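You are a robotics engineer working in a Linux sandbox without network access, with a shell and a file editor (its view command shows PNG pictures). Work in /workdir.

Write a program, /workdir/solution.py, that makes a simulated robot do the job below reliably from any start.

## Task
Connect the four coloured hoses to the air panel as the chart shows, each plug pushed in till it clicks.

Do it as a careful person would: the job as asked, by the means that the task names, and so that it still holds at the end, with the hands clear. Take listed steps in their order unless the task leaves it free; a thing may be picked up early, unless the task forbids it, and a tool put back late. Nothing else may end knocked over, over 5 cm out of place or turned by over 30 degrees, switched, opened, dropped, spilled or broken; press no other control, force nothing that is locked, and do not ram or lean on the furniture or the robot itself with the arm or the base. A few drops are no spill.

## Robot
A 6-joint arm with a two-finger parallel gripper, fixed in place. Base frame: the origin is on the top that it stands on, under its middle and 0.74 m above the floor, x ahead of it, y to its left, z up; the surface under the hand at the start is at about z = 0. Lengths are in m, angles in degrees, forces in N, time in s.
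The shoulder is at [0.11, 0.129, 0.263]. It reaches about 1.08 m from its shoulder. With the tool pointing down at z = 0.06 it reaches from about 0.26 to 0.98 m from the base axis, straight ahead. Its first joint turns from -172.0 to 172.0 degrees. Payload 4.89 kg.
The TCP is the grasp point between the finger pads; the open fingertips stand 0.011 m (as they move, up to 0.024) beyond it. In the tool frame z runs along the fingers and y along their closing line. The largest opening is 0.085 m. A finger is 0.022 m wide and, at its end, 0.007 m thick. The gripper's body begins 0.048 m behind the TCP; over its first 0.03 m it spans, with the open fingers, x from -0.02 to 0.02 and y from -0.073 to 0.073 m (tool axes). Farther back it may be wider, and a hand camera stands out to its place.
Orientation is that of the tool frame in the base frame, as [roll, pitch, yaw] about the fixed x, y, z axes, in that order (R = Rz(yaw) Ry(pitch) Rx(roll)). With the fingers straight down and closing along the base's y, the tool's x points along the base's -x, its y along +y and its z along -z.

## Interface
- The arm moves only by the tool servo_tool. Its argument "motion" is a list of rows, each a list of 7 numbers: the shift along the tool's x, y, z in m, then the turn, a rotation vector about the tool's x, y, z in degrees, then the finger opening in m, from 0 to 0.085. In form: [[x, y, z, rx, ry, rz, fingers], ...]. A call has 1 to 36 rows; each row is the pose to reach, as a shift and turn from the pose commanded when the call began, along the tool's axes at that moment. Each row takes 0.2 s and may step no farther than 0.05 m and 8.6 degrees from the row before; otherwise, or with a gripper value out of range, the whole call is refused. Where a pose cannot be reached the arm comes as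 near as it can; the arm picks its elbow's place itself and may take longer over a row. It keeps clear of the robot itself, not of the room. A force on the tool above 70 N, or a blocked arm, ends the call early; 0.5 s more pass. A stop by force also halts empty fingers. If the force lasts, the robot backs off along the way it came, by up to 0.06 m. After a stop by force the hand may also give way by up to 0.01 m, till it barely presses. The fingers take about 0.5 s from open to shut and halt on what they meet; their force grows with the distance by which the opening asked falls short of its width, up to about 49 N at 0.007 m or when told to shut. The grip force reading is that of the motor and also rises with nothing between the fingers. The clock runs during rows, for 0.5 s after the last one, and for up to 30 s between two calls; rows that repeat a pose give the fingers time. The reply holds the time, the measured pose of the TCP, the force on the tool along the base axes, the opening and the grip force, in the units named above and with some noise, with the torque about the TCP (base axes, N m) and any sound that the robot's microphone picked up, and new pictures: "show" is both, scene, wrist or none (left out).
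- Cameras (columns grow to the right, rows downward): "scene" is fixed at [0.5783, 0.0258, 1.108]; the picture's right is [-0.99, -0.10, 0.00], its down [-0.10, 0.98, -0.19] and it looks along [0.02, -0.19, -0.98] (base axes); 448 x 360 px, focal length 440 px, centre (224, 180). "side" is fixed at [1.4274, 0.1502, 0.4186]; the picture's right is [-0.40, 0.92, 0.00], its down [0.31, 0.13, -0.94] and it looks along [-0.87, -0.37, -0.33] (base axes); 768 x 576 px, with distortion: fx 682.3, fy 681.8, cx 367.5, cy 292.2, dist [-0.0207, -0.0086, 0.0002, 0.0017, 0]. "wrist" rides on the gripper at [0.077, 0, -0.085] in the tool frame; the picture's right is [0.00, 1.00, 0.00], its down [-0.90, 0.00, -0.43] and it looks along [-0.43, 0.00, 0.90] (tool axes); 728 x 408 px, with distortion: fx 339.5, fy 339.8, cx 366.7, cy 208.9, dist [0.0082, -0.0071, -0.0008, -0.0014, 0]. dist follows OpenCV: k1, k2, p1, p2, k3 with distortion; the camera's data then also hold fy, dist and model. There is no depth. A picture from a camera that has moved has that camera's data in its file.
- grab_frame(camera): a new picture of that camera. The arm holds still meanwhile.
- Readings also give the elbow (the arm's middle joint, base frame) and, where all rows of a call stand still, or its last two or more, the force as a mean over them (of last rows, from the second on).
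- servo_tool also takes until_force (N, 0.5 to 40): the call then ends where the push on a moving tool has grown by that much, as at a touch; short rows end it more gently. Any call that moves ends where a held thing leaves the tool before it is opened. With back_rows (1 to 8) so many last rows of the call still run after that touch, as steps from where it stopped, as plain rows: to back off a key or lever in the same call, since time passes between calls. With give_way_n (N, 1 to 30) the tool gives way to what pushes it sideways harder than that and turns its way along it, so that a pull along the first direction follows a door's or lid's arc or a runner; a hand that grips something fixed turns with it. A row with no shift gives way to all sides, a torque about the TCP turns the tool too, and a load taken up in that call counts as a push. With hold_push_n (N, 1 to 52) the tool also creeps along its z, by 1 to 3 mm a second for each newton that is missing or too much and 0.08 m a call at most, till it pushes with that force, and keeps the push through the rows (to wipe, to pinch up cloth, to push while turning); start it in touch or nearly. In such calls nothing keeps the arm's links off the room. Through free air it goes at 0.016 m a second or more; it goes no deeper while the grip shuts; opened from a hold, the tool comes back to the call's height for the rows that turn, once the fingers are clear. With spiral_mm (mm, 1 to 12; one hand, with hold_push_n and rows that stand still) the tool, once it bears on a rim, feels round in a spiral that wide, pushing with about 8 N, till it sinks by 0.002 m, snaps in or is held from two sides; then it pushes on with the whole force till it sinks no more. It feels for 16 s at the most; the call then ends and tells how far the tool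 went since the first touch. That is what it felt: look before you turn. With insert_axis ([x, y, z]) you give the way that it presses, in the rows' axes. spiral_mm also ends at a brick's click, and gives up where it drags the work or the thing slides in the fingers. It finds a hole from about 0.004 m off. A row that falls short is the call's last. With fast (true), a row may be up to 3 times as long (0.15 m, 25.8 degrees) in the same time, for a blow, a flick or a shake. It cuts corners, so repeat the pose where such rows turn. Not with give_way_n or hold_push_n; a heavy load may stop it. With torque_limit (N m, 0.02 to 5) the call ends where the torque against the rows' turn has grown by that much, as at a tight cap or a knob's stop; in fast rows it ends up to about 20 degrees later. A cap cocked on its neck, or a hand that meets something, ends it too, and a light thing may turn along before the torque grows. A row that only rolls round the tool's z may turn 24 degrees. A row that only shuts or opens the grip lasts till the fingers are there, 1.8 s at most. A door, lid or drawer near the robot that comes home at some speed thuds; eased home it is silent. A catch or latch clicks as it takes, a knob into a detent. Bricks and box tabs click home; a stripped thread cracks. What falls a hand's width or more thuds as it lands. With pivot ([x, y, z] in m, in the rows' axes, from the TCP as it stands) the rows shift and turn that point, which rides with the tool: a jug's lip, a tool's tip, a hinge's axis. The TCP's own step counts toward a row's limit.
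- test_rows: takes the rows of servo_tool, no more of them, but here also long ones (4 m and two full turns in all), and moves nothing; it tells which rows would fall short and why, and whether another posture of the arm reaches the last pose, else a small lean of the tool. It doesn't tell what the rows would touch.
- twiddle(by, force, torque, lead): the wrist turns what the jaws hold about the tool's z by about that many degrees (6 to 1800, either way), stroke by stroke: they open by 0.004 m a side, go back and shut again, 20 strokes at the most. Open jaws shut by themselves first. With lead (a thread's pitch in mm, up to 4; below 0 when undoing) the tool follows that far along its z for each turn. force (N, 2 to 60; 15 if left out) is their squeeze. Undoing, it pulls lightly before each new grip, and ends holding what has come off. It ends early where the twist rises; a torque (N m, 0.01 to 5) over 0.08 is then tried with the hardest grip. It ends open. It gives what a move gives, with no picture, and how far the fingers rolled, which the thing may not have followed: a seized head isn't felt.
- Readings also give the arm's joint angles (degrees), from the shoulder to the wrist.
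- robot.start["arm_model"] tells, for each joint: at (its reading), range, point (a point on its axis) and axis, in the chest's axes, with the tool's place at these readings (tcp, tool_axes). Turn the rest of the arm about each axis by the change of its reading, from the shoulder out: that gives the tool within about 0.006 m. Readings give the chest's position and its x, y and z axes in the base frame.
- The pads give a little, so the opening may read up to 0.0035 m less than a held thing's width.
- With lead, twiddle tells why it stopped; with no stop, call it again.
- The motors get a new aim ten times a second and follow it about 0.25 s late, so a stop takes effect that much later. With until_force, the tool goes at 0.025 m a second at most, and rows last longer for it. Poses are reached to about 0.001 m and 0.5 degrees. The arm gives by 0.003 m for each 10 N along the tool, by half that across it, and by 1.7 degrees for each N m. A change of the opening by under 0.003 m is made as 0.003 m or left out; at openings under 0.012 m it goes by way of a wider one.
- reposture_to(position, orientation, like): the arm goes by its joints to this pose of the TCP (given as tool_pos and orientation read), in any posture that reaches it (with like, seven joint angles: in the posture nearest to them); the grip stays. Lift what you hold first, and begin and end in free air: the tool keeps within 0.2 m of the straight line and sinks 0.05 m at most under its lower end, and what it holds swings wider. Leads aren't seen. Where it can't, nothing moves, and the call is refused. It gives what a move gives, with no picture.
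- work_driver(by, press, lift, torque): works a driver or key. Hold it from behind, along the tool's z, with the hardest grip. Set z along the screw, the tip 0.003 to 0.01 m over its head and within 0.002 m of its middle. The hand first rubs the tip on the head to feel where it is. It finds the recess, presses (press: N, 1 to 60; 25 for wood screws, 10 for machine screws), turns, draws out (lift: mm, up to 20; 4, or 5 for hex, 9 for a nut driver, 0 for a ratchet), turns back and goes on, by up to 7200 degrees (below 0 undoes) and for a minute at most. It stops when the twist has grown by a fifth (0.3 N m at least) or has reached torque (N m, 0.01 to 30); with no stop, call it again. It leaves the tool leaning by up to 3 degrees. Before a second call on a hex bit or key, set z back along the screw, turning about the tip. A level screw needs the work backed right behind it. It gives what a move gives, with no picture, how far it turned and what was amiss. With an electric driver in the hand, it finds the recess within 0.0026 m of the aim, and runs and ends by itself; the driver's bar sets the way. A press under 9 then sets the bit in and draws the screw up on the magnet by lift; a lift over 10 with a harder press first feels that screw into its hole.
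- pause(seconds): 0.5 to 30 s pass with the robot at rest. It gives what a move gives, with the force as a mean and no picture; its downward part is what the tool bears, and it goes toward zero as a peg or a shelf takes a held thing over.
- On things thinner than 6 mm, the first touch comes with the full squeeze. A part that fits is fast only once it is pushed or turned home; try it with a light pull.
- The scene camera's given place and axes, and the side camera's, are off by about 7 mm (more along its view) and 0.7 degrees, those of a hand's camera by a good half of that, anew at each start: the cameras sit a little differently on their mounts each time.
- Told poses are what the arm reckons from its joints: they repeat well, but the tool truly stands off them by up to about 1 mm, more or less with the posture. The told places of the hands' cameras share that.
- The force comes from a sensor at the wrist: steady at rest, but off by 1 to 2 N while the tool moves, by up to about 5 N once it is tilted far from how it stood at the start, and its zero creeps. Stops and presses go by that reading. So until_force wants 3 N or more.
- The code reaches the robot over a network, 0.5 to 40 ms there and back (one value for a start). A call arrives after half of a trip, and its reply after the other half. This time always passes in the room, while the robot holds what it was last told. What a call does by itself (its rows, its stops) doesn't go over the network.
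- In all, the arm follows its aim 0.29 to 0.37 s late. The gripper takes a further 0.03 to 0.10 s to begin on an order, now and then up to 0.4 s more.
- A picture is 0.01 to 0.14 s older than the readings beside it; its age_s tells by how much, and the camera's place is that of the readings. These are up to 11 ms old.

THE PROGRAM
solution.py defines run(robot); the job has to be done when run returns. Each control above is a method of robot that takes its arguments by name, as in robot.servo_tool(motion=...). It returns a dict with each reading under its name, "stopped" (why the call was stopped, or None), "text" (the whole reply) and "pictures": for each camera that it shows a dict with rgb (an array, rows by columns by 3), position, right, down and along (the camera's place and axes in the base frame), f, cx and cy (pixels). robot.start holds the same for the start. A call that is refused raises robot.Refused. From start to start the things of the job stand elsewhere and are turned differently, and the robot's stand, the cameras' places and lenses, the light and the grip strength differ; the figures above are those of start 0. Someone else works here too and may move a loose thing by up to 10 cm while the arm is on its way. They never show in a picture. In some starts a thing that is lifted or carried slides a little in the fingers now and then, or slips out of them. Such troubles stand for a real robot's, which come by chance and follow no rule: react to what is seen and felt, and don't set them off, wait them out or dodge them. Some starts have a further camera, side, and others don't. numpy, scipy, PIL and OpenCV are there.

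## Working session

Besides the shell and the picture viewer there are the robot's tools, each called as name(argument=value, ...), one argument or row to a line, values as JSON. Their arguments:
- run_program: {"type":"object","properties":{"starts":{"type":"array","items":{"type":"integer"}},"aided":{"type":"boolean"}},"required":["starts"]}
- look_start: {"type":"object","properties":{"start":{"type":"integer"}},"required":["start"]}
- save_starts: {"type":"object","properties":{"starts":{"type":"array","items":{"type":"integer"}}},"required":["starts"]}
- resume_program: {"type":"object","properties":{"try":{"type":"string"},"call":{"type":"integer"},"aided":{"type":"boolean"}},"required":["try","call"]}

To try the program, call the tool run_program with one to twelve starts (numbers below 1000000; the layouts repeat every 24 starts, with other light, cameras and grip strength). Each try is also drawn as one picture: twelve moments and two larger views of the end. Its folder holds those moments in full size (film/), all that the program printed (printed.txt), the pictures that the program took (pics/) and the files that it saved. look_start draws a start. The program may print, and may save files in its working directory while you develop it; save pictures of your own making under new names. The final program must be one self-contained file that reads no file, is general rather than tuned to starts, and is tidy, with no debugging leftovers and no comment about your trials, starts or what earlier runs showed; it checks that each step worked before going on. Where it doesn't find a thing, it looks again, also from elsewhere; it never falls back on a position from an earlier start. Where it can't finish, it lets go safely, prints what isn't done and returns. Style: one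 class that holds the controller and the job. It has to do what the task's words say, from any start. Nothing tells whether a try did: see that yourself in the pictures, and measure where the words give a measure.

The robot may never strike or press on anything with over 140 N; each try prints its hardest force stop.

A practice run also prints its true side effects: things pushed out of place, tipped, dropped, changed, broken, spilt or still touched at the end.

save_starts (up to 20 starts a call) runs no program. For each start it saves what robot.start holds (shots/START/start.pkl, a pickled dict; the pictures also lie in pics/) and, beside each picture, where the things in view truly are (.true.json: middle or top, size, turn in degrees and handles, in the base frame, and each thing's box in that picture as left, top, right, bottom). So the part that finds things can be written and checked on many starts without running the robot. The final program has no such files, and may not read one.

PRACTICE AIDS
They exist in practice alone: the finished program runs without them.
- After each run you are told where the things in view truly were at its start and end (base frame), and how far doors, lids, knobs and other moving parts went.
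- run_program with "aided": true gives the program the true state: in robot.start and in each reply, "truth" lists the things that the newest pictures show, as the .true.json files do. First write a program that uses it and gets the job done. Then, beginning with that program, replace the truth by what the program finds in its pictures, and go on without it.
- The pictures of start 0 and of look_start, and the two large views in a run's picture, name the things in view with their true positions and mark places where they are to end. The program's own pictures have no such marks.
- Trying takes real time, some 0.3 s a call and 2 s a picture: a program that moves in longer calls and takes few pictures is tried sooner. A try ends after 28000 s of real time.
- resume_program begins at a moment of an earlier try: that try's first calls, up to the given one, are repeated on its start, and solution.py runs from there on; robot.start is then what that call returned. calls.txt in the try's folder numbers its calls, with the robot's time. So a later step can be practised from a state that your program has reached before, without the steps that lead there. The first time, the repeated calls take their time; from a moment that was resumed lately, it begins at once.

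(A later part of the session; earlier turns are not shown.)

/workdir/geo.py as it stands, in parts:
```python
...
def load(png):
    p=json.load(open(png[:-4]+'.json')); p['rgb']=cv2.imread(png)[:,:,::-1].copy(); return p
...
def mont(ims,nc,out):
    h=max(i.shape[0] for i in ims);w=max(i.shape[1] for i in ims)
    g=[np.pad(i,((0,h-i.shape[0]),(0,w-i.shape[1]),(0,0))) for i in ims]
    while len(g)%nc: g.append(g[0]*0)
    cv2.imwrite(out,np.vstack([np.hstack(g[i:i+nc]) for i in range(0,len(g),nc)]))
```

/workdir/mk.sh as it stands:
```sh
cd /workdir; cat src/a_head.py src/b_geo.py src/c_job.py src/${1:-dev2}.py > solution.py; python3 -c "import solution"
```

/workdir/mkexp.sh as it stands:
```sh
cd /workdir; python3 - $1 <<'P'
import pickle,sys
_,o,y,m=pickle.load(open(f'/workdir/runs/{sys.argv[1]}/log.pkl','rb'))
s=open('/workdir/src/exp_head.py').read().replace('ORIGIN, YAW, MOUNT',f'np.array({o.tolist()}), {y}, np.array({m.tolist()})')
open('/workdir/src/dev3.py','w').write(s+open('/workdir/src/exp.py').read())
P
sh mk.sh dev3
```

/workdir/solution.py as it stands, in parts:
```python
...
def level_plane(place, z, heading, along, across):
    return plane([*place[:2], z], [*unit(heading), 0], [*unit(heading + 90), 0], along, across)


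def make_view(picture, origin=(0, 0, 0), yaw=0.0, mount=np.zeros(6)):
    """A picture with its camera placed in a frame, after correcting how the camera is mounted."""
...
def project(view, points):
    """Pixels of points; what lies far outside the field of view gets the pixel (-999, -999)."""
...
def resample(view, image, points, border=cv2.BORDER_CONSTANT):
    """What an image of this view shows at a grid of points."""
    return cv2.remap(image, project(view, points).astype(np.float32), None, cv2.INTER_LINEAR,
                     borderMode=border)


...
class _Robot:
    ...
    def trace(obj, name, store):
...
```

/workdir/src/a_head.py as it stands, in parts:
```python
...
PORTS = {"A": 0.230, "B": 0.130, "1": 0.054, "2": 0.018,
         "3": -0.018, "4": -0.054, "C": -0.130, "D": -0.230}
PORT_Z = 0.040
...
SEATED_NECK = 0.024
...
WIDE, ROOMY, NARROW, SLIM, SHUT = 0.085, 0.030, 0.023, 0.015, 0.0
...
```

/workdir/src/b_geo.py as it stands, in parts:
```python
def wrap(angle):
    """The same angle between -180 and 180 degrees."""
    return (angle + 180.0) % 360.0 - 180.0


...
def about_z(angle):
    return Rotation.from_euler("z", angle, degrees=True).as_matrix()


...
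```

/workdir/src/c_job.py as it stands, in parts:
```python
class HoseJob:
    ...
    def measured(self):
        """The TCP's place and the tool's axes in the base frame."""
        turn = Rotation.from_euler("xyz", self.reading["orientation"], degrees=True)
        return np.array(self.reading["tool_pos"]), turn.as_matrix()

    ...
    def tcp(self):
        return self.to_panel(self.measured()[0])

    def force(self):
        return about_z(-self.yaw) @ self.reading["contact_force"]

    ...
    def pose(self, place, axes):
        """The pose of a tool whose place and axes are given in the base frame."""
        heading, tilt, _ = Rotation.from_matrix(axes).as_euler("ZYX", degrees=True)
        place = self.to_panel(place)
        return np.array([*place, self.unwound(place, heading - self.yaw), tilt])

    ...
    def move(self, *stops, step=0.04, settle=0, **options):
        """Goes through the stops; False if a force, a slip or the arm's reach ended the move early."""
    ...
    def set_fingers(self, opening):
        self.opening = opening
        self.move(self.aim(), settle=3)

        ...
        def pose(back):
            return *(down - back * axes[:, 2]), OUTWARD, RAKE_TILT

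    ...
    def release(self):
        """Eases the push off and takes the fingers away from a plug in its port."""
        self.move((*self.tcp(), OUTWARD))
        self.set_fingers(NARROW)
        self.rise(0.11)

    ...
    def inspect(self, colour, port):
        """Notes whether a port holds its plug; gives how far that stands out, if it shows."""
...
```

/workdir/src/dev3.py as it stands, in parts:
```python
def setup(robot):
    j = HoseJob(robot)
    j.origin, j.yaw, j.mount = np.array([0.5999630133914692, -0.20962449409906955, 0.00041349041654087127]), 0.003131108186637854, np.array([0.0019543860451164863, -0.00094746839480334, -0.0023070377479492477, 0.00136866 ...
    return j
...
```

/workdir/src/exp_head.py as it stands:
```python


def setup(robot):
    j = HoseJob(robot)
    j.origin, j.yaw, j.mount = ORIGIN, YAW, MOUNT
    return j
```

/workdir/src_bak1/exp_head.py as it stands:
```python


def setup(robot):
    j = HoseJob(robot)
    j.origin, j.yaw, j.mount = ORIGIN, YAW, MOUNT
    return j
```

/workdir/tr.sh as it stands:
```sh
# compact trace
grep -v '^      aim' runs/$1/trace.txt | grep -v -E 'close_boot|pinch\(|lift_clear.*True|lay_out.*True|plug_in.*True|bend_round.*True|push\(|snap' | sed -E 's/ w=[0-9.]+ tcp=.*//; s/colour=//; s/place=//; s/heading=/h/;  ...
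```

```bash
cd /workdir; for s in 3 20 6 8 17 1; do echo == $s; sh tr.sh 015_start$s 190 | grep -E 'False|-> None$|heard|rake|free_hose' | grep -v -E 'let_go|press_home|check_ports|choose_' ; done
```

```text
== 3
   #35 servo_tool heard=None stopped=None F=[-0.5, 0.2, 0.3] w=0.0229 ['row 9 (row 9: joint 3 at its end (1 is at the shoulder); short by 0.032 m and 7.0 degrees)']
t=64 #34-45 free_hose({red [381.5, 10.7, 3.0] h156.5 o23.0 room=24.2 tether=292.3 tail=32.9}) -> True
t=98 #57-68 free_hose({green [-232.7, 190.0, 3.0] h194.5 o23.0 room=28.2 tether=3.0 tail=3.0}) -> True
== 20
t=50 #32-38 rake({red [199.0, 1.0, 0.0] h90.0 out=20.0 room=5.9}) -> False
t=215 #129-140 free_hose({green [-126.9, 146.9, 3.0] h175.6 o23.0 room=6.2 tether=12.4 tail=12.4}) -> True
   #158 servo_tool heard=None stopped=stopped in row 17: the force on the tool changed by as much as was asked; the commanded pose now lies on the row's line, as far along as the tool got F=
t=250 #151-162 free_hose({blue [-60.3, 52.0, 3.0] h169.7 o15.0 room=6.3 tether=19.0 tail=19.0}) -> False
t=269 #172-176 take_hose({blue [-84.6, 133.6, 3.0] h203.2 o15.0 room=3.1 tether=319.3 tail=0.7}) -> False
t=269 #172-176 free_hose({blue [-84.6, 133.6, 3.0] h203.2 o15.0 room=3.1 tether=319.3 tail=0.7}) -> False
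t=309 #187-198 free_hose({blue [-131.0, 101.0, 3.0] h45.0 o15.0 room=6.7 tether=64.2 tail=64.2}) -> True
== 6
   #131 servo_tool heard=None stopped=stopped in row 12: the force on the tool changed by as much as was asked; the commanded pose now lies on the row's line, as far along as the tool got F=
t=198 #130-131 lift_clear() -> False
t=198 #124-131 connect({red [110.6, 70.9, 7.0] h10.0 o23.0 room=4.0}) -> False
t=241 #145-156 free_hose({red [191.8, 123.7, 3.0] h146.5 o15.0 room=5.6 tether=73.1 tail=73.1}) -> True
== 8
   #132 servo_tool heard=None stopped=stopped in row 12: the force on the tool changed by as much as was asked; the commanded pose now lies on the row's line, as far along as the tool got F=
t=201 #131-132 lift_clear() -> False
t=201 #124-132 connect({blue [-78.6, 78.6, 7.0] h-165.7 o30.0 room=17.4}) -> False
   #148 servo_tool heard=None stopped=None F=[-0.1, 1.0, 0.5] w=0.0305 ['row 18 (row 18: joint 3 at its end (1 is at the shoulder); short by 0.02 m and 2.0 degrees)']
== 17
   #173 servo_tool heard=None stopped=stopped in row 16: the force on the tool changed by as much as was asked; the commanded pose now lies on the row's line, as far along as the tool got F=
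t=261 #166-177 free_hose({blue [-49.0, 53.5, 3.0] h173.2 o23.0 room=8.3 tether=6.0 tail=6.0}) -> False
   #193 servo_tool heard=None stopped=stopped in row 8: the force on the tool changed by as much as was asked; the commanded pose now lies on the row's line, as far along as the tool got F=[
t=293 #186-197 free_hose({blue [-62.0, 139.8, 3.0] h189.9 o15.0 room=1.8 tether=298.4 tail=23.3}) -> False
t=333 #207-218 free_hose({blue [-131.9, 116.5, 3.0] h218.1 o15.0 room=6.0 tether=219.2 tail=87.6}) -> True
t=367 #228-239 free_hose({yellow [157.3, 145.9, 3.0] h192.9 o23.0 room=9.7 tether=6.0 tail=6.0}) -> True
t=495 #328-330 take_plug({yellow [19.5, 85.9, 7.0] h20.0 o30.0 room=9.7}) -> None
t=495 #328-330 connect({yellow [19.5, 85.9, 7.0] h20.0 o30.0 room=9.7}) -> False
== 1
t=63 #33-44 free_hose({red [89.7, 34.0, 3.0] h175.5 o15.0 room=4.9 tether=4.2 tail=4.2}) -> True
```

```bash
cd /workdir; cat > src/exp.py <<'E'
def run(robot):
    j = setup(robot); j.opening = NARROW; out = open('trace.txt', 'w')
    port, colour = ('D', 'green') if j.tcp()[0] < -0.2 else ('2', 'yellow')
    u = PORTS[port]; j.seated.add(port)
    def wrench():
        return np.r_[j.force(), about_z(-j.yaw) @ j.reading['moment']]
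    def say(t):
        w = wrench() - rest; m = w[3:] + np.cross(j.tcp() - (u, -0.005, PORT_Z), w[:3])
        print(t, 'give', np.round(give * [1000, 1000, 1000, 1, 1], 1), 'tcp', np.round(j.pose(*j.measured()) * [1000, 1000, 1000, 1, 1], 1), 'F', np.round(w[:3], 1), 'M', np.round(m, 2), j.reading['width'], j.reading.get('heard'), file=out); out.flush()
    o = j.inspect(colour, port); print(o, file=out)
    start = np.array([u, SEATED_NECK + o + 0.012, PORT_Z + 0.019, 90, 0]); give = np.zeros(5)
    j.move(start + (0, 0, 0.03, 0, 0), start, step=0.01, settle=3); rest = wrench()
    j.set_fingers(SHUT); say('shut')
    for dz in (0.001, 0.002, 0.003, 0.002, 0.001, 0, -0.001, -0.002, -0.003, -0.004, -0.002, -0.001, 0):
        j.move(start + (0, 0, dz, 0, 0), settle=1); say('probe')
    for d in np.arange(0.003, 0.028, 0.002):
        j.move(start + (0, -d, 0, 0, 0) + give, step=0.002); say('push')
        f = (wrench() - rest)[:3]
        if j.reading.get('heard') or f[1] > 55: break
        give += wrap(start - j.pose(*j.measured())) * (0, 0, 0, 0.8, 0.8) + np.r_[f, 0, 0] * (0.00015, 0, 0.00015, 0, 0)
    j.release(); print(j.inspect(colour, port), file=out)
E
sh mkexp.sh 015_start3
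```

```text
(no output)
```

resume_program(
  try="015_start3",
  call=327,
)

```text
start 3: the program ran to its end; ended at 545 s after 31 calls; force stops 0; side effects: none; picture: runs/016_start3/film.png
truly, at the start (base frame, m): blue air hose middle [0.366, -0.29, 0.004]; blue hose plug middle [0.537, -0.284, 0.007], turned -18.0 degrees; blue hose plug middle [0.198, -0.261, 0.007], turned 9.0 degrees; yellow air hose middle [0.658, -0.042, 0.004]; yellow hose plug middle [0.829, -0.032, 0.007], turned -12.0 degrees; yellow hose plug middle [0.49, -0.016, 0.007], turned -6.0 degrees; red air hose middle [0.809, -0.283, 0.004]; red hose plug middle [0.979, -0.306, 0.007], turned 12.0 degrees; red hose plug middle [0.64, -0.305, 0.007], turned -20.0 degrees; green air hose middle [0.46, -0.093, 0.005]; green hose plug middle [0.613, -0.02, 0.008], turned -161.0 degrees; green hose plug middle [0.294, -0.129, 0.007], turned 14.0 degrees; hose chart middle [0.568, -0.542, 0.133], turned 177.0 degrees
truly, at the end (base frame, m): blue air hose middle [0.645, -0.208, 0.026]; blue hose plug middle [0.68, -0.299, 0.04], turned 40.0 degrees; blue hose plug middle [0.604, -0.299, 0.04], turned 29.0 degrees; yellow air hose middle [0.658, -0.042, 0.004]; yellow hose plug middle [0.829, -0.032, 0.007], turned -17.0 degrees; yellow hose plug middle [0.49, -0.016, 0.007], turned 14.0 degrees; red air hose middle [0.488, -0.211, 0.024]; red hose plug middle [0.42, -0.299, 0.04], turned -96.0 degrees; red hose plug middle [0.532, -0.299, 0.041], turned -78.0 degrees; green air hose middle [0.341, -0.131, 0.013]; green hose plug middle [0.32, -0.299, 0.04], turned -112.0 degrees; green hose plug middle [0.402, 0.03, 0.007], turned -168.0 degrees;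 hose chart middle [0.568, -0.542, 0.133], turned 177.0 degrees
```

```bash
cd /workdir; cat runs/016_start3/trace.txt | sed -E 's/ +/ /g'; sh mkexp.sh 015_start17
```

```text
0.003979538155673302
shut give [0. 0. 0. 0. 0.] tcp [-229.6 39.8 59.6 90.2 0. ] F [1.1 0.4 0.3] M [-0.01 -0.03 -0.03] 0.0115 None
probe give [0. 0. 0. 0. 0.] tcp [-229.6 39.9 59.6 89.7 0. ] F [0.7 0.1 0.5] M [ 0.04 0.02 -0.03] 0.0115 None
probe give [0. 0. 0. 0. 0.] tcp [-2.296e+02 3.980e+01 5.980e+01 8.970e+01 -1.000e-01] F [ 0.5 -0.7 -2.4] M [-0. 0.06 -0.03] 0.0115 None
probe give [0. 0. 0. 0. 0.] tcp [-2.298e+02 3.990e+01 6.030e+01 8.970e+01 -2.000e-01] F [ 0.1 -1. -5.7] M [-0.11 0.05 -0.02] 0.0115 None
probe give [0. 0. 0. 0. 0.] tcp [-2.298e+02 3.990e+01 6.030e+01 8.970e+01 -1.000e-01] F [-0. -0.5 -3.4] M [-0.01 0.05 -0.03] 0.0115 None
probe give [0. 0. 0. 0. 0.] tcp [-2.299e+02 3.990e+01 6.030e+01 9.010e+01 -1.000e-01] F [-0.4 0.4 0.2] M [ 0.02 0.08 -0.05] 0.0115 None
probe give [0. 0. 0. 0. 0.] tcp [-230. 40. 60.2 90.1 0. ] F [-0.7 0.7 2.2] M [ 0.04 -0.02 0. ] 0.0115 None
probe give [0. 0. 0. 0. 0.] tcp [-2.298e+02 4.000e+01 5.890e+01 9.010e+01 1.000e-01] F [-1.1 1.4 3.5] M [ 0.11 -0.04 -0. ] 0.0115 None
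probe give [0. 0. 0. 0. 0.] tcp [-2.299e+02 4.020e+01 5.790e+01 9.010e+01 1.000e-01] F [-0.8 1.8 3.7] M [ 0.07 0.02 -0.01] 0.0115 None
probe give [0. 0. 0. 0. 0.] tcp [-2.299e+02 4.020e+01 5.740e+01 9.010e+01 1.000e-01] F [-0.6 1.7 5.4] M [ 0.19 -0. -0.02] 0.0115 None
probe give [0. 0. 0. 0. 0.] tcp [-2.30e+02 4.01e+01 5.68e+01 9.01e+01 2.00e-01] F [-2.3 2.2 6.2] M [ 0.19 -0.09 0.05] 0.0115 None
probe give [0. 0. 0. 0. 0.] tcp [-2.30e+02 4.00e+01 5.68e+01 9.01e+01 -1.00e-01] F [-0.9 0.2 0.6] M [ 0.01 -0.01 -0.02] 0.0115 None
probe give [0. 0. 0. 0. 0.] tcp [-230. 40. 57.6 90.2 -0.4] F [-0.3 -1.4 0.1] M [ 0.2 -0.09 -0.01] 0.0115 None
probe give [0. 0. 0. 0. 0.] tcp [-230.1 40.1 58.2 90.2 -0.4] F [-0.4 -0.9 0.2] M [ 0.19 -0.08 0.01] 0.0115 None
push give [0. 0. 0. 0. 0.] tcp [-2.298e+02 4.020e+01 5.890e+01 8.970e+01 -1.000e-01] F [-0.4 7.9 -0.4] M [ 0.07 -0.06 -0.01] 0.0115 None
push give [-0.1 0. -0.1 0.3 0.1] tcp [-230.1 40.1 59. 90. -0.4] F [ 1.7 13.8 0.3] M [ 0.07 -0.03 -0.05] 0.0115 None
push give [ 0.2 0. -0. 0.3 0.4] tcp [-230.2 40.1 58.8 90.1 -0.4] F [-0.3 19.5 0.9] M [ 0.11 -0.06 -0.02] 0.0115 None
push give [0.2 0. 0.1 0.2 0.7] tcp [-230.3 39.9 58.5 90.3 -0.7] F [ 1.4 24.6 0.1] M [ 0.09 -0.07 0. ] 0.0115 None
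push give [ 0.4 0. 0.1 -0. 1.3] tcp [-230.1 39.4 58. 90. -0.4] F [ 0.9 29.9 -0.3] M [ 0.05 -0.01 -0.02] 0.0115 None
push give [ 0.5 0. 0.1 -0. 1.6] tcp [-230.1 37.7 57.8 90. 0. ] F [-0.8 30.2 -0.5] M [-0.02 -0.03 -0.01] 0.0115 None
push give [ 0.4 0. 0. -0. 1.6] tcp [-2.302e+02 3.480e+01 5.760e+01 9.000e+01 2.000e-01] F [-0.4 27.3 0.1] M [ 0.02 -0.03 -0.03] 0.0115 snap
0.0009056156794809839
```

resume_program(
  try="015_start17",
  call=278,
)

```text
start 17: the program ran to its end; ended at 469 s after 29 calls; force stops 0; side effects: none; picture: runs/017_start17/film.png
truly, at the start (base frame, m): blue air hose middle [0.354, -0.21, 0.004]; blue hose plug middle [0.525, -0.21, 0.007], turned -20.0 degrees; blue hose plug middle [0.188, -0.175, 0.007], turned 35.0 degrees; yellow air hose middle [0.855, -0.106, 0.004]; yellow hose plug middle [1.018, -0.057, 0.007], turned 1.0 degrees; yellow hose plug middle [0.685, -0.12, 0.007], turned 25.0 degrees; red air hose middle [0.721, -0.246, 0.004]; red hose plug middle [0.89, -0.216, 0.007], turned -7.0 degrees; red hose plug middle [0.55, -0.248, 0.007], turned 12.0 degrees; green air hose middle [0.423, -0.179, 0.005]; green hose plug middle [0.579, -0.112, 0.007], turned -4.0 degrees; green hose plug middle [0.256, -0.211, 0.008], turned -162.0 degrees; hose chart middle [0.529, -0.48, 0.133], turned 180.0 degrees
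truly, at the end (base frame, m): blue air hose middle [0.448, 0.025, 0.006]; blue hose plug middle [0.605, 0.082, 0.007], turned -90.0 degrees; blue hose plug middle [0.309, -0.073, 0.007], turned 132.0 degrees; yellow air hose middle [0.648, -0.107, 0.018]; yellow hose plug middle [0.712, 0.05, 0.007], turned 110.0 degrees; yellow hose plug middle [0.568, -0.249, 0.041], turned -19.0 degrees; red air hose middle [0.483, -0.153, 0.024]; red hose plug middle [0.422, -0.241, 0.041], turned 0.0 degrees; red hose plug middle [0.532, -0.249, 0.04], turned -177.0 degrees; green air hose middle [0.507, -0.032, 0.005]; green hose plug middle [0.667, -0.097, 0.007], turned 33.0 degrees; green hose plug middle [0.352, -0.032, 0.008], turned -110.0 degrees; hose chart middle [0.529, -0.48, 0.133], turned 180.0 degrees
```

```bash
cd /workdir; grep -v probe runs/017_start17/trace.txt | sed -E 's/ +/ /g'; grep -E '\((red )?C |pinch|close_boot|take_plug|plug_in' runs/015_start17/trace.txt | head -16 | cut -c1-200; grep -B12 -m1 'push(C' runs/015_start17/trace.txt | cut -c1-150 | grep aim
```

```text
0.0029675207160373973
shut give [0. 0. 0. 0. 0.] tcp [18.2 39.1 59.1 90.1 -0.1] F [ 0.4 -0.1 -0.1] M [ 0.01 0.04 -0.02] 0.0112 None
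push give [0. 0. 0. 0. 0.] tcp [18.2 39. 59.2 90.1 -0.1] F [ 2.5 8.8 -0.1] M [0.06 0.01 0.01] 0.0112 None
push give [ 0.4 0. -0. -0.1 0.1] tcp [18.3 39.1 59.1 89.9 -0.3] F [ 0.1 14.6 0. ] M [-0.08 0. 0.02] 0.0112 None
push give [ 0.4 0. -0. 0. 0.3] tcp [18.3 39.1 59.2 89.9 -0.5] F [ 1.2 20.8 0.2] M [-0.15 0.03 -0.04] 0.0112 None
push give [0.6 0. 0. 0.1 0.7] tcp [18. 39. 59.2 90.2 -0.5] F [ 1.5 27.4 1. ] M [-0.1 0.04 -0.05] 0.0112 None
push give [ 0.8 0. 0.2 -0.1 1.1] tcp [18.1 36.9 58.3 90. -0.2] F [ 0.5 25.7 -2.1] M [-0.09 0.05 -0.02] 0.0112 None
push give [ 0.9 0. -0.2 -0.1 1.3] tcp [18.2 34.8 58.2 90. -0.1] F [ 0.6 25.5 -0.2] M [-0.04 0.05 -0.03] 0.0112 snap
-0.0005670449713343455
t=39 #32-32 close_boot(view red [326.5, 42.5, 7.0] 180.0 15.0) -> {neck=[326.1, 42.4, 7.0] score=0.9 heading=183.0} w=0.0297 tcp=[335.4, 42.5, 69.2]
t=45 #32-36 pinch({colour=red place=[335.1, 42.8, 7.0] heading=183.0 opening=30.0 room=29.0}) -> -0.7 w=0.0161 tcp=[335.0, 42.3, 25.1]
t=45 #30-36 take_plug({colour=red place=[335.5, 42.5, 7.0] heading=180.0 opening=30.0 room=29.5}) -> 18.8 w=0.0161 tcp=[335.0, 42.3, 25.1]
t=76 #38-40 lay_out(C 80.0) -> True w=0.0161 tcp=[-130.2, 44.7, 79.7]
t=78 #42-42 close_boot(view red [-129.5, 51.0, 39.9] 90.0 12.0 24) -> {neck=[-130.5, 49.5, 39.9] score=0.9 heading=87.0} w=0.0161 tcp=[-129.5, 42.0, 58.7]
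t=88 #42-51 push(C [-130.0, 29.5, 58.8, 90000.0, 0.0] 27.0) -> True w=0.0143 tcp=[-129.9, 20.3, 60.7]
t=88 #40-51 plug_in(red C 18.8) -> True w=0.0143 tcp=[-129.9, 20.3, 60.7]
t=94 #57-57 close_boot(view red [-130.0, 29.0, 40.0] 90.0 12.0 18) -> {neck=[-130.3, 27.7, 40.0] score=0.9 heading=87.0} w=0.0229 tcp=[-130.0, 19.7, 109.7]
t=112 #60-71 push(C [-130.0, 39.7, 59.0, 90000.0, 0.0] 55.0) -> True w=0.0112 tcp=[-130.3, 40.0, 58.0]
t=116 #57-74 press_home(C 3.7) -> None w=0.0229 tcp=[-130.0, 40.0, 110.1]
t=117 #76-76 close_boot(view red [-130.0, 29.0, 40.0] 90.0 12.0 18) -> {neck=[-130.4, 28.1, 40.0] score=0.9 heading=90.0} w=0.0229 tcp=[-130.6, 20.1, 109.9]
t=134 #79-90 push(C [-130.0, 40.1, 59.0, 90000.0, 0.0] 55.0) -> True w=0.0112 tcp=[-130.3, 40.1, 58.1]
t=138 #76-93 press_home(C 4.1) -> None w=0.0229 tcp=[-130.1, 40.6, 110.1]
t=139 #95-95 close_boot(view red [-130.0, 29.0, 40.0] 90.0 12.0 18) -> {neck=[-130.4, 27.7, 40.0] score=0.9 heading=90.0} w=0.0229 tcp=[-130.2, 20.1, 110.1]
t=156 #109-109 close_boot(view red [-62.0, 336.5, 7.0] 260.0 15.0) -> {neck=[-61.6, 334.1, 7.0] score=0.9 heading=260.0} w=0.0299 tcp=[-60.3, 344.8, 69.5]
t=162 #109-113 pinch({colour=red place=[-60.0, 343.0, 7.0] heading=260.0 opening=30.0 room=27.8}) -> -0.2 w=0.0161 tcp=[-60.2, 343.2, 25.4]
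      aim [-130.1, 33.5, 58.7] tcp [-130.4, 33.6, 58.4] F [ 0.1  0.1 -0.4] g=49.2
      aim [-130.0, 25.5, 58.8] tcp [-129.9, 27.1, 57.8] F [ 0.7  4.  -2. ] g=48.4
      aim [-130.1, 23.5, 59.6] tcp [-129.9, 26.9, 57.7] F [ 2.5  9.4 -3.6] g=49.1
      aim [-130.2, 21.5, 60.4] tcp [-129.7, 26.8, 57.7] F [ 2.8 13.7 -5.3] g=48.9
      aim [-130.5, 19.5, 61.3] tcp [-129.8, 24.8, 57.5] F [ 6.2 13.7 -8.2] g=48.7
      aim [-130.6, 17.5, 62.3] tcp [-130.2, 23.9, 57.9] F [ 6.6 17.3 -7.7] g=49.1
      aim [-130.5, 15.5, 63.0] tcp [-129.8, 21.2, 59.8] F [ 4.9 15.1 -6.3] g=48.8
      aim [-130.7, 13.5, 62.1] tcp [-129.9, 20.4, 60.7] F [ 5.1 20.6  0.7] g=48.7
      aim [-130.8, 11.5, 60.6] tcp [-129.9, 20.3, 60.7] F [ 6.  27.5  4.7] g=48.7
```

```bash
cd /workdir; for s in 6 8 20 17; do grep -E 'heard=None stopped=stopped' runs/015_start$s/trace.txt | sed -E 's/stopped=stopped in (row [0-9]+).*F=/\1 F=/' | cut -c1-100; done; grep -E 'lift_clear.*False' runs/015_start{6,8}/trace.txt; ls runs/015_start6/pics | grep -E '^1[1-4].*png' | tr '\n' ' '; echo; ls runs/015_start8/pics | grep -E '^1[1-4].*png' | tr '\n' ' '
cat > bm.py <<'E'
# rectified survey pictures: python3 bm.py DIR:call ...   (first survey that ends after that call)
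import sys,pickle,re,cv2,numpy as np,glob
import solution as S
from geo import mont,load
ims=[]
for a in sys.argv[1:]:
    d,n=a.split(':'); d='runs/'+d; n=int(n)
    pics,o,y,m=pickle.load(open(d+'/log.pkl','rb'))
    sv=[tuple(map(int,x)) for x in re.findall(r'#(\d+)-(\d+) survey',open(d+'/trace.txt').read())]
    a0,a1=next((s for s in sv if s[1]>=n),sv[-1])
    pts=S.level_plane((0,0),0.007,0,np.arange(0.55,-0.55,-0.0016),np.arange(-0.1,0.46,0.0016))
    near=np.full(pts.shape[:2],np.inf); im=np.zeros(pts.shape,np.uint8)
    for k,_,_,_ in pics:
        if a0<k<=a1:
            v=S.make_view(load(glob.glob(f'{d}/pics/{k:03d}_wrist.png')[0]),o,y,m)
            ac,dn=np.moveaxis(S.project(v,pts)-v.centre,-1,0)
            sh=(dn<25+0.45*np.maximum(abs(ac)-85,0))&(abs(ac)<v.centre[0]-12)&(abs(dn)<v.centre[1]-14)
            ds=np.where(sh,np.linalg.norm(pts-v.place,axis=-1),np.inf)
            im=np.where((ds<near)[...,None],S.resample(v,v.rgb,pts),im); near=np.minimum(near,ds)
    im=im[:,:,::-1].copy(); cv2.putText(im,f'{d[5:]} #{a1}',(5,340),0,0.6,(255,0,255),2); ims.append(im)
mont(ims,min(len(ims),2),'v/a.png')
E
python3 bm.py 015_start6:120 015_start6:135 015_start8:120 015_start8:135 015_start20:145 015_start20:165 015_start17:160 015_start17:180
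```

```text
   #131 servo_tool heard=None row 12 F=[0.3, -1.7, -0.3] w=0.016 []
   #132 servo_tool heard=None row 12 F=[3.5, 3.7, 0.5] w=0.0161 []
   #158 servo_tool heard=None row 17 F=[-0.4, -4.0, -1.3] w=0.0109 []
   #173 servo_tool heard=None row 16 F=[-0.1, -3.9, -0.4] w=0.0161 []
   #193 servo_tool heard=None row 8 F=[-0.1, -3.7, -0.2] w=0.0044 []
runs/015_start6/trace.txt:t=198 #130-131 lift_clear() -> False w=0.016 tcp=[111.3, 145.5, 57.6]
runs/015_start8/trace.txt:t=201 #131-132 lift_clear() -> False w=0.0161 tcp=[-78.8, 150.4, 60.1]
117_wrist.png 136_wrist.png 140_wrist.png 142_wrist.png 144_wrist.png 
115_wrist.png 136_wrist.png 139_wrist.png 141_wrist.png 144_wrist.png Traceback (most recent call last):
  File "/workdir/bm.py", line 15, in <module>
    v=S.make_view(load(glob.glob(f'{d}/pics/{k:03d}_wrist.png')[0]),o,y,m)
                       ~~~~~~~~~~~~~~~~~~~~~~~~~~~~~~~~~~~~~~~~^^^
IndexError: list index out of range
```

View /workdir/v/a.png

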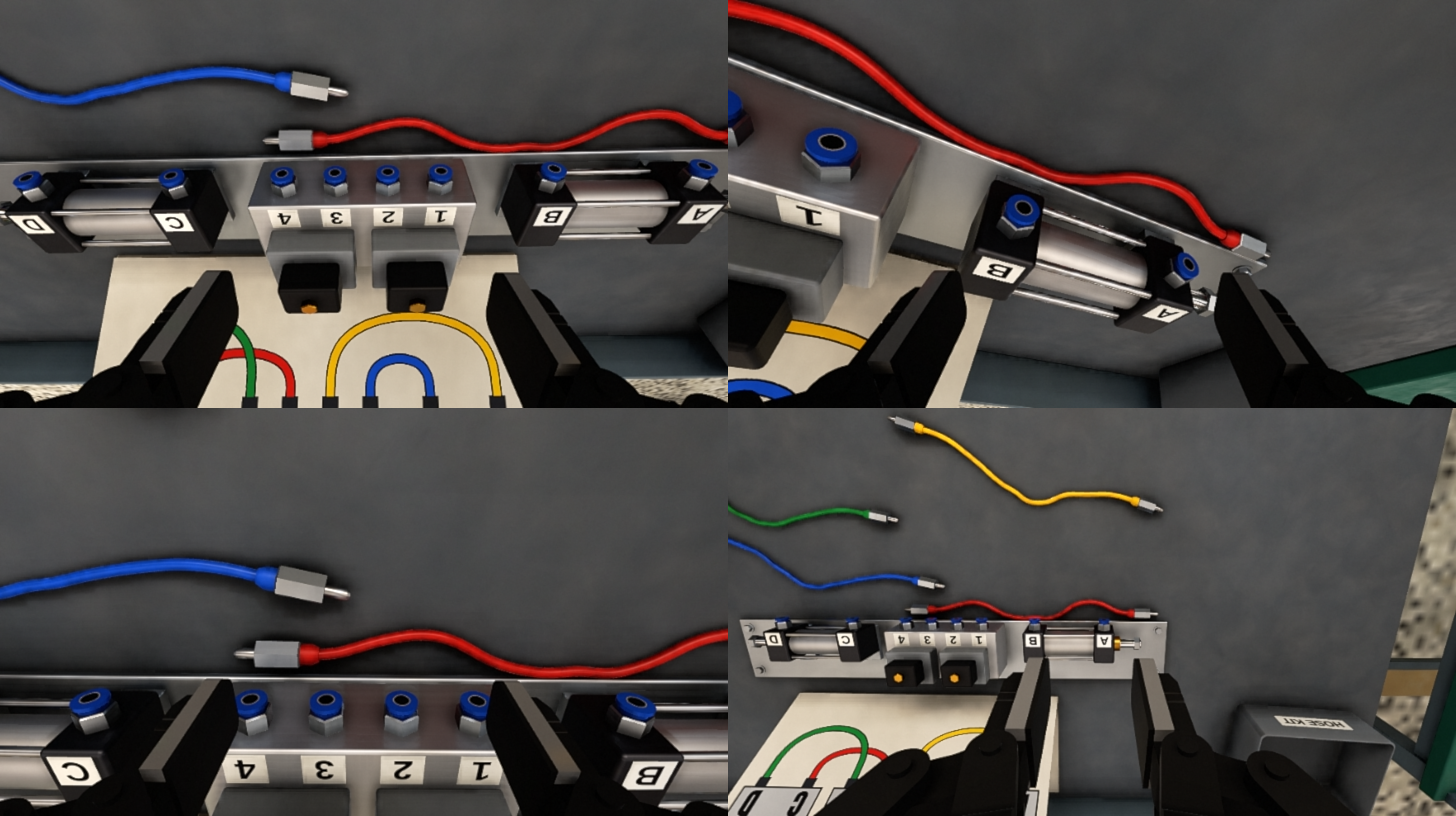

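```bash
cd /workdir; ls runs/015_start6/pics | grep png | cut -c1-3 | tr '\n' ' '; echo; python3 - <<'P'
import pickle
pics,o,y,m=pickle.load(open('runs/015_start6/log.pkl','rb')); print([p[0] for p in pics])
P
```

```text
000 000 000 001 006 008 010 013 015 018 020 023 026 029 031 039 053 073 077 079 081 089 099 117 136 140 142 144 150 162 165 167 173 186 188 191 197 210 226 243 246 248 250 256 265 281 296 300 302 304 308 319 335 353 356 358 360 365 374 390 409 412 414 416 420 431 446 449 451 453 457 465 481 499 501 504 506 508 510 514 517 519 
[1, 5, 7, 9, 11, 13, 15, 17, 19, 22, 24, 26, 33, 43, 60, 63, 65, 67, 73, 81, 97, 114, 117, 119, 121, 126, 137, 139, 141, 147, 158, 160, 162, 168, 178, 193, 209, 212, 214, 216, 221, 229, 244, 259, 262, 264, 266, 270, 280, 295, 312, 315, 317, 319, 324, 332, 348, 366, 369, 371, 373, 376, 386, 401, 404, 406, 408, 411, 419, 434, 452, 454, 457, 459, 461, 463, 466, 469, 471]
```

```bash
cd /workdir; python3 - <<'P'
s=open('bm.py').read()
s=s.replace("    for k,_,_,_ in pics:\n","    files=[f for f in sorted(glob.glob(d+'/pics/*.png'),key=lambda f:int(f.split('/')[-1].split('_')[0])) if '/000_' not in f]\n    assert len(files)==len(pics),(len(files),len(pics))\n    for (k,_,_,_),file in zip(pics,files):\n")
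s=s.replace("glob.glob(f'{d}/pics/{k:03d}_wrist.png')[0]","file")
open('bm.py','w').write(s)
P
python3 bm.py 015_start6:120 015_start6:135 015_start8:120 015_start8:135 015_start20:145 015_start20:165 015_start17:160 015_start17:180
```

```text
(no output)
```

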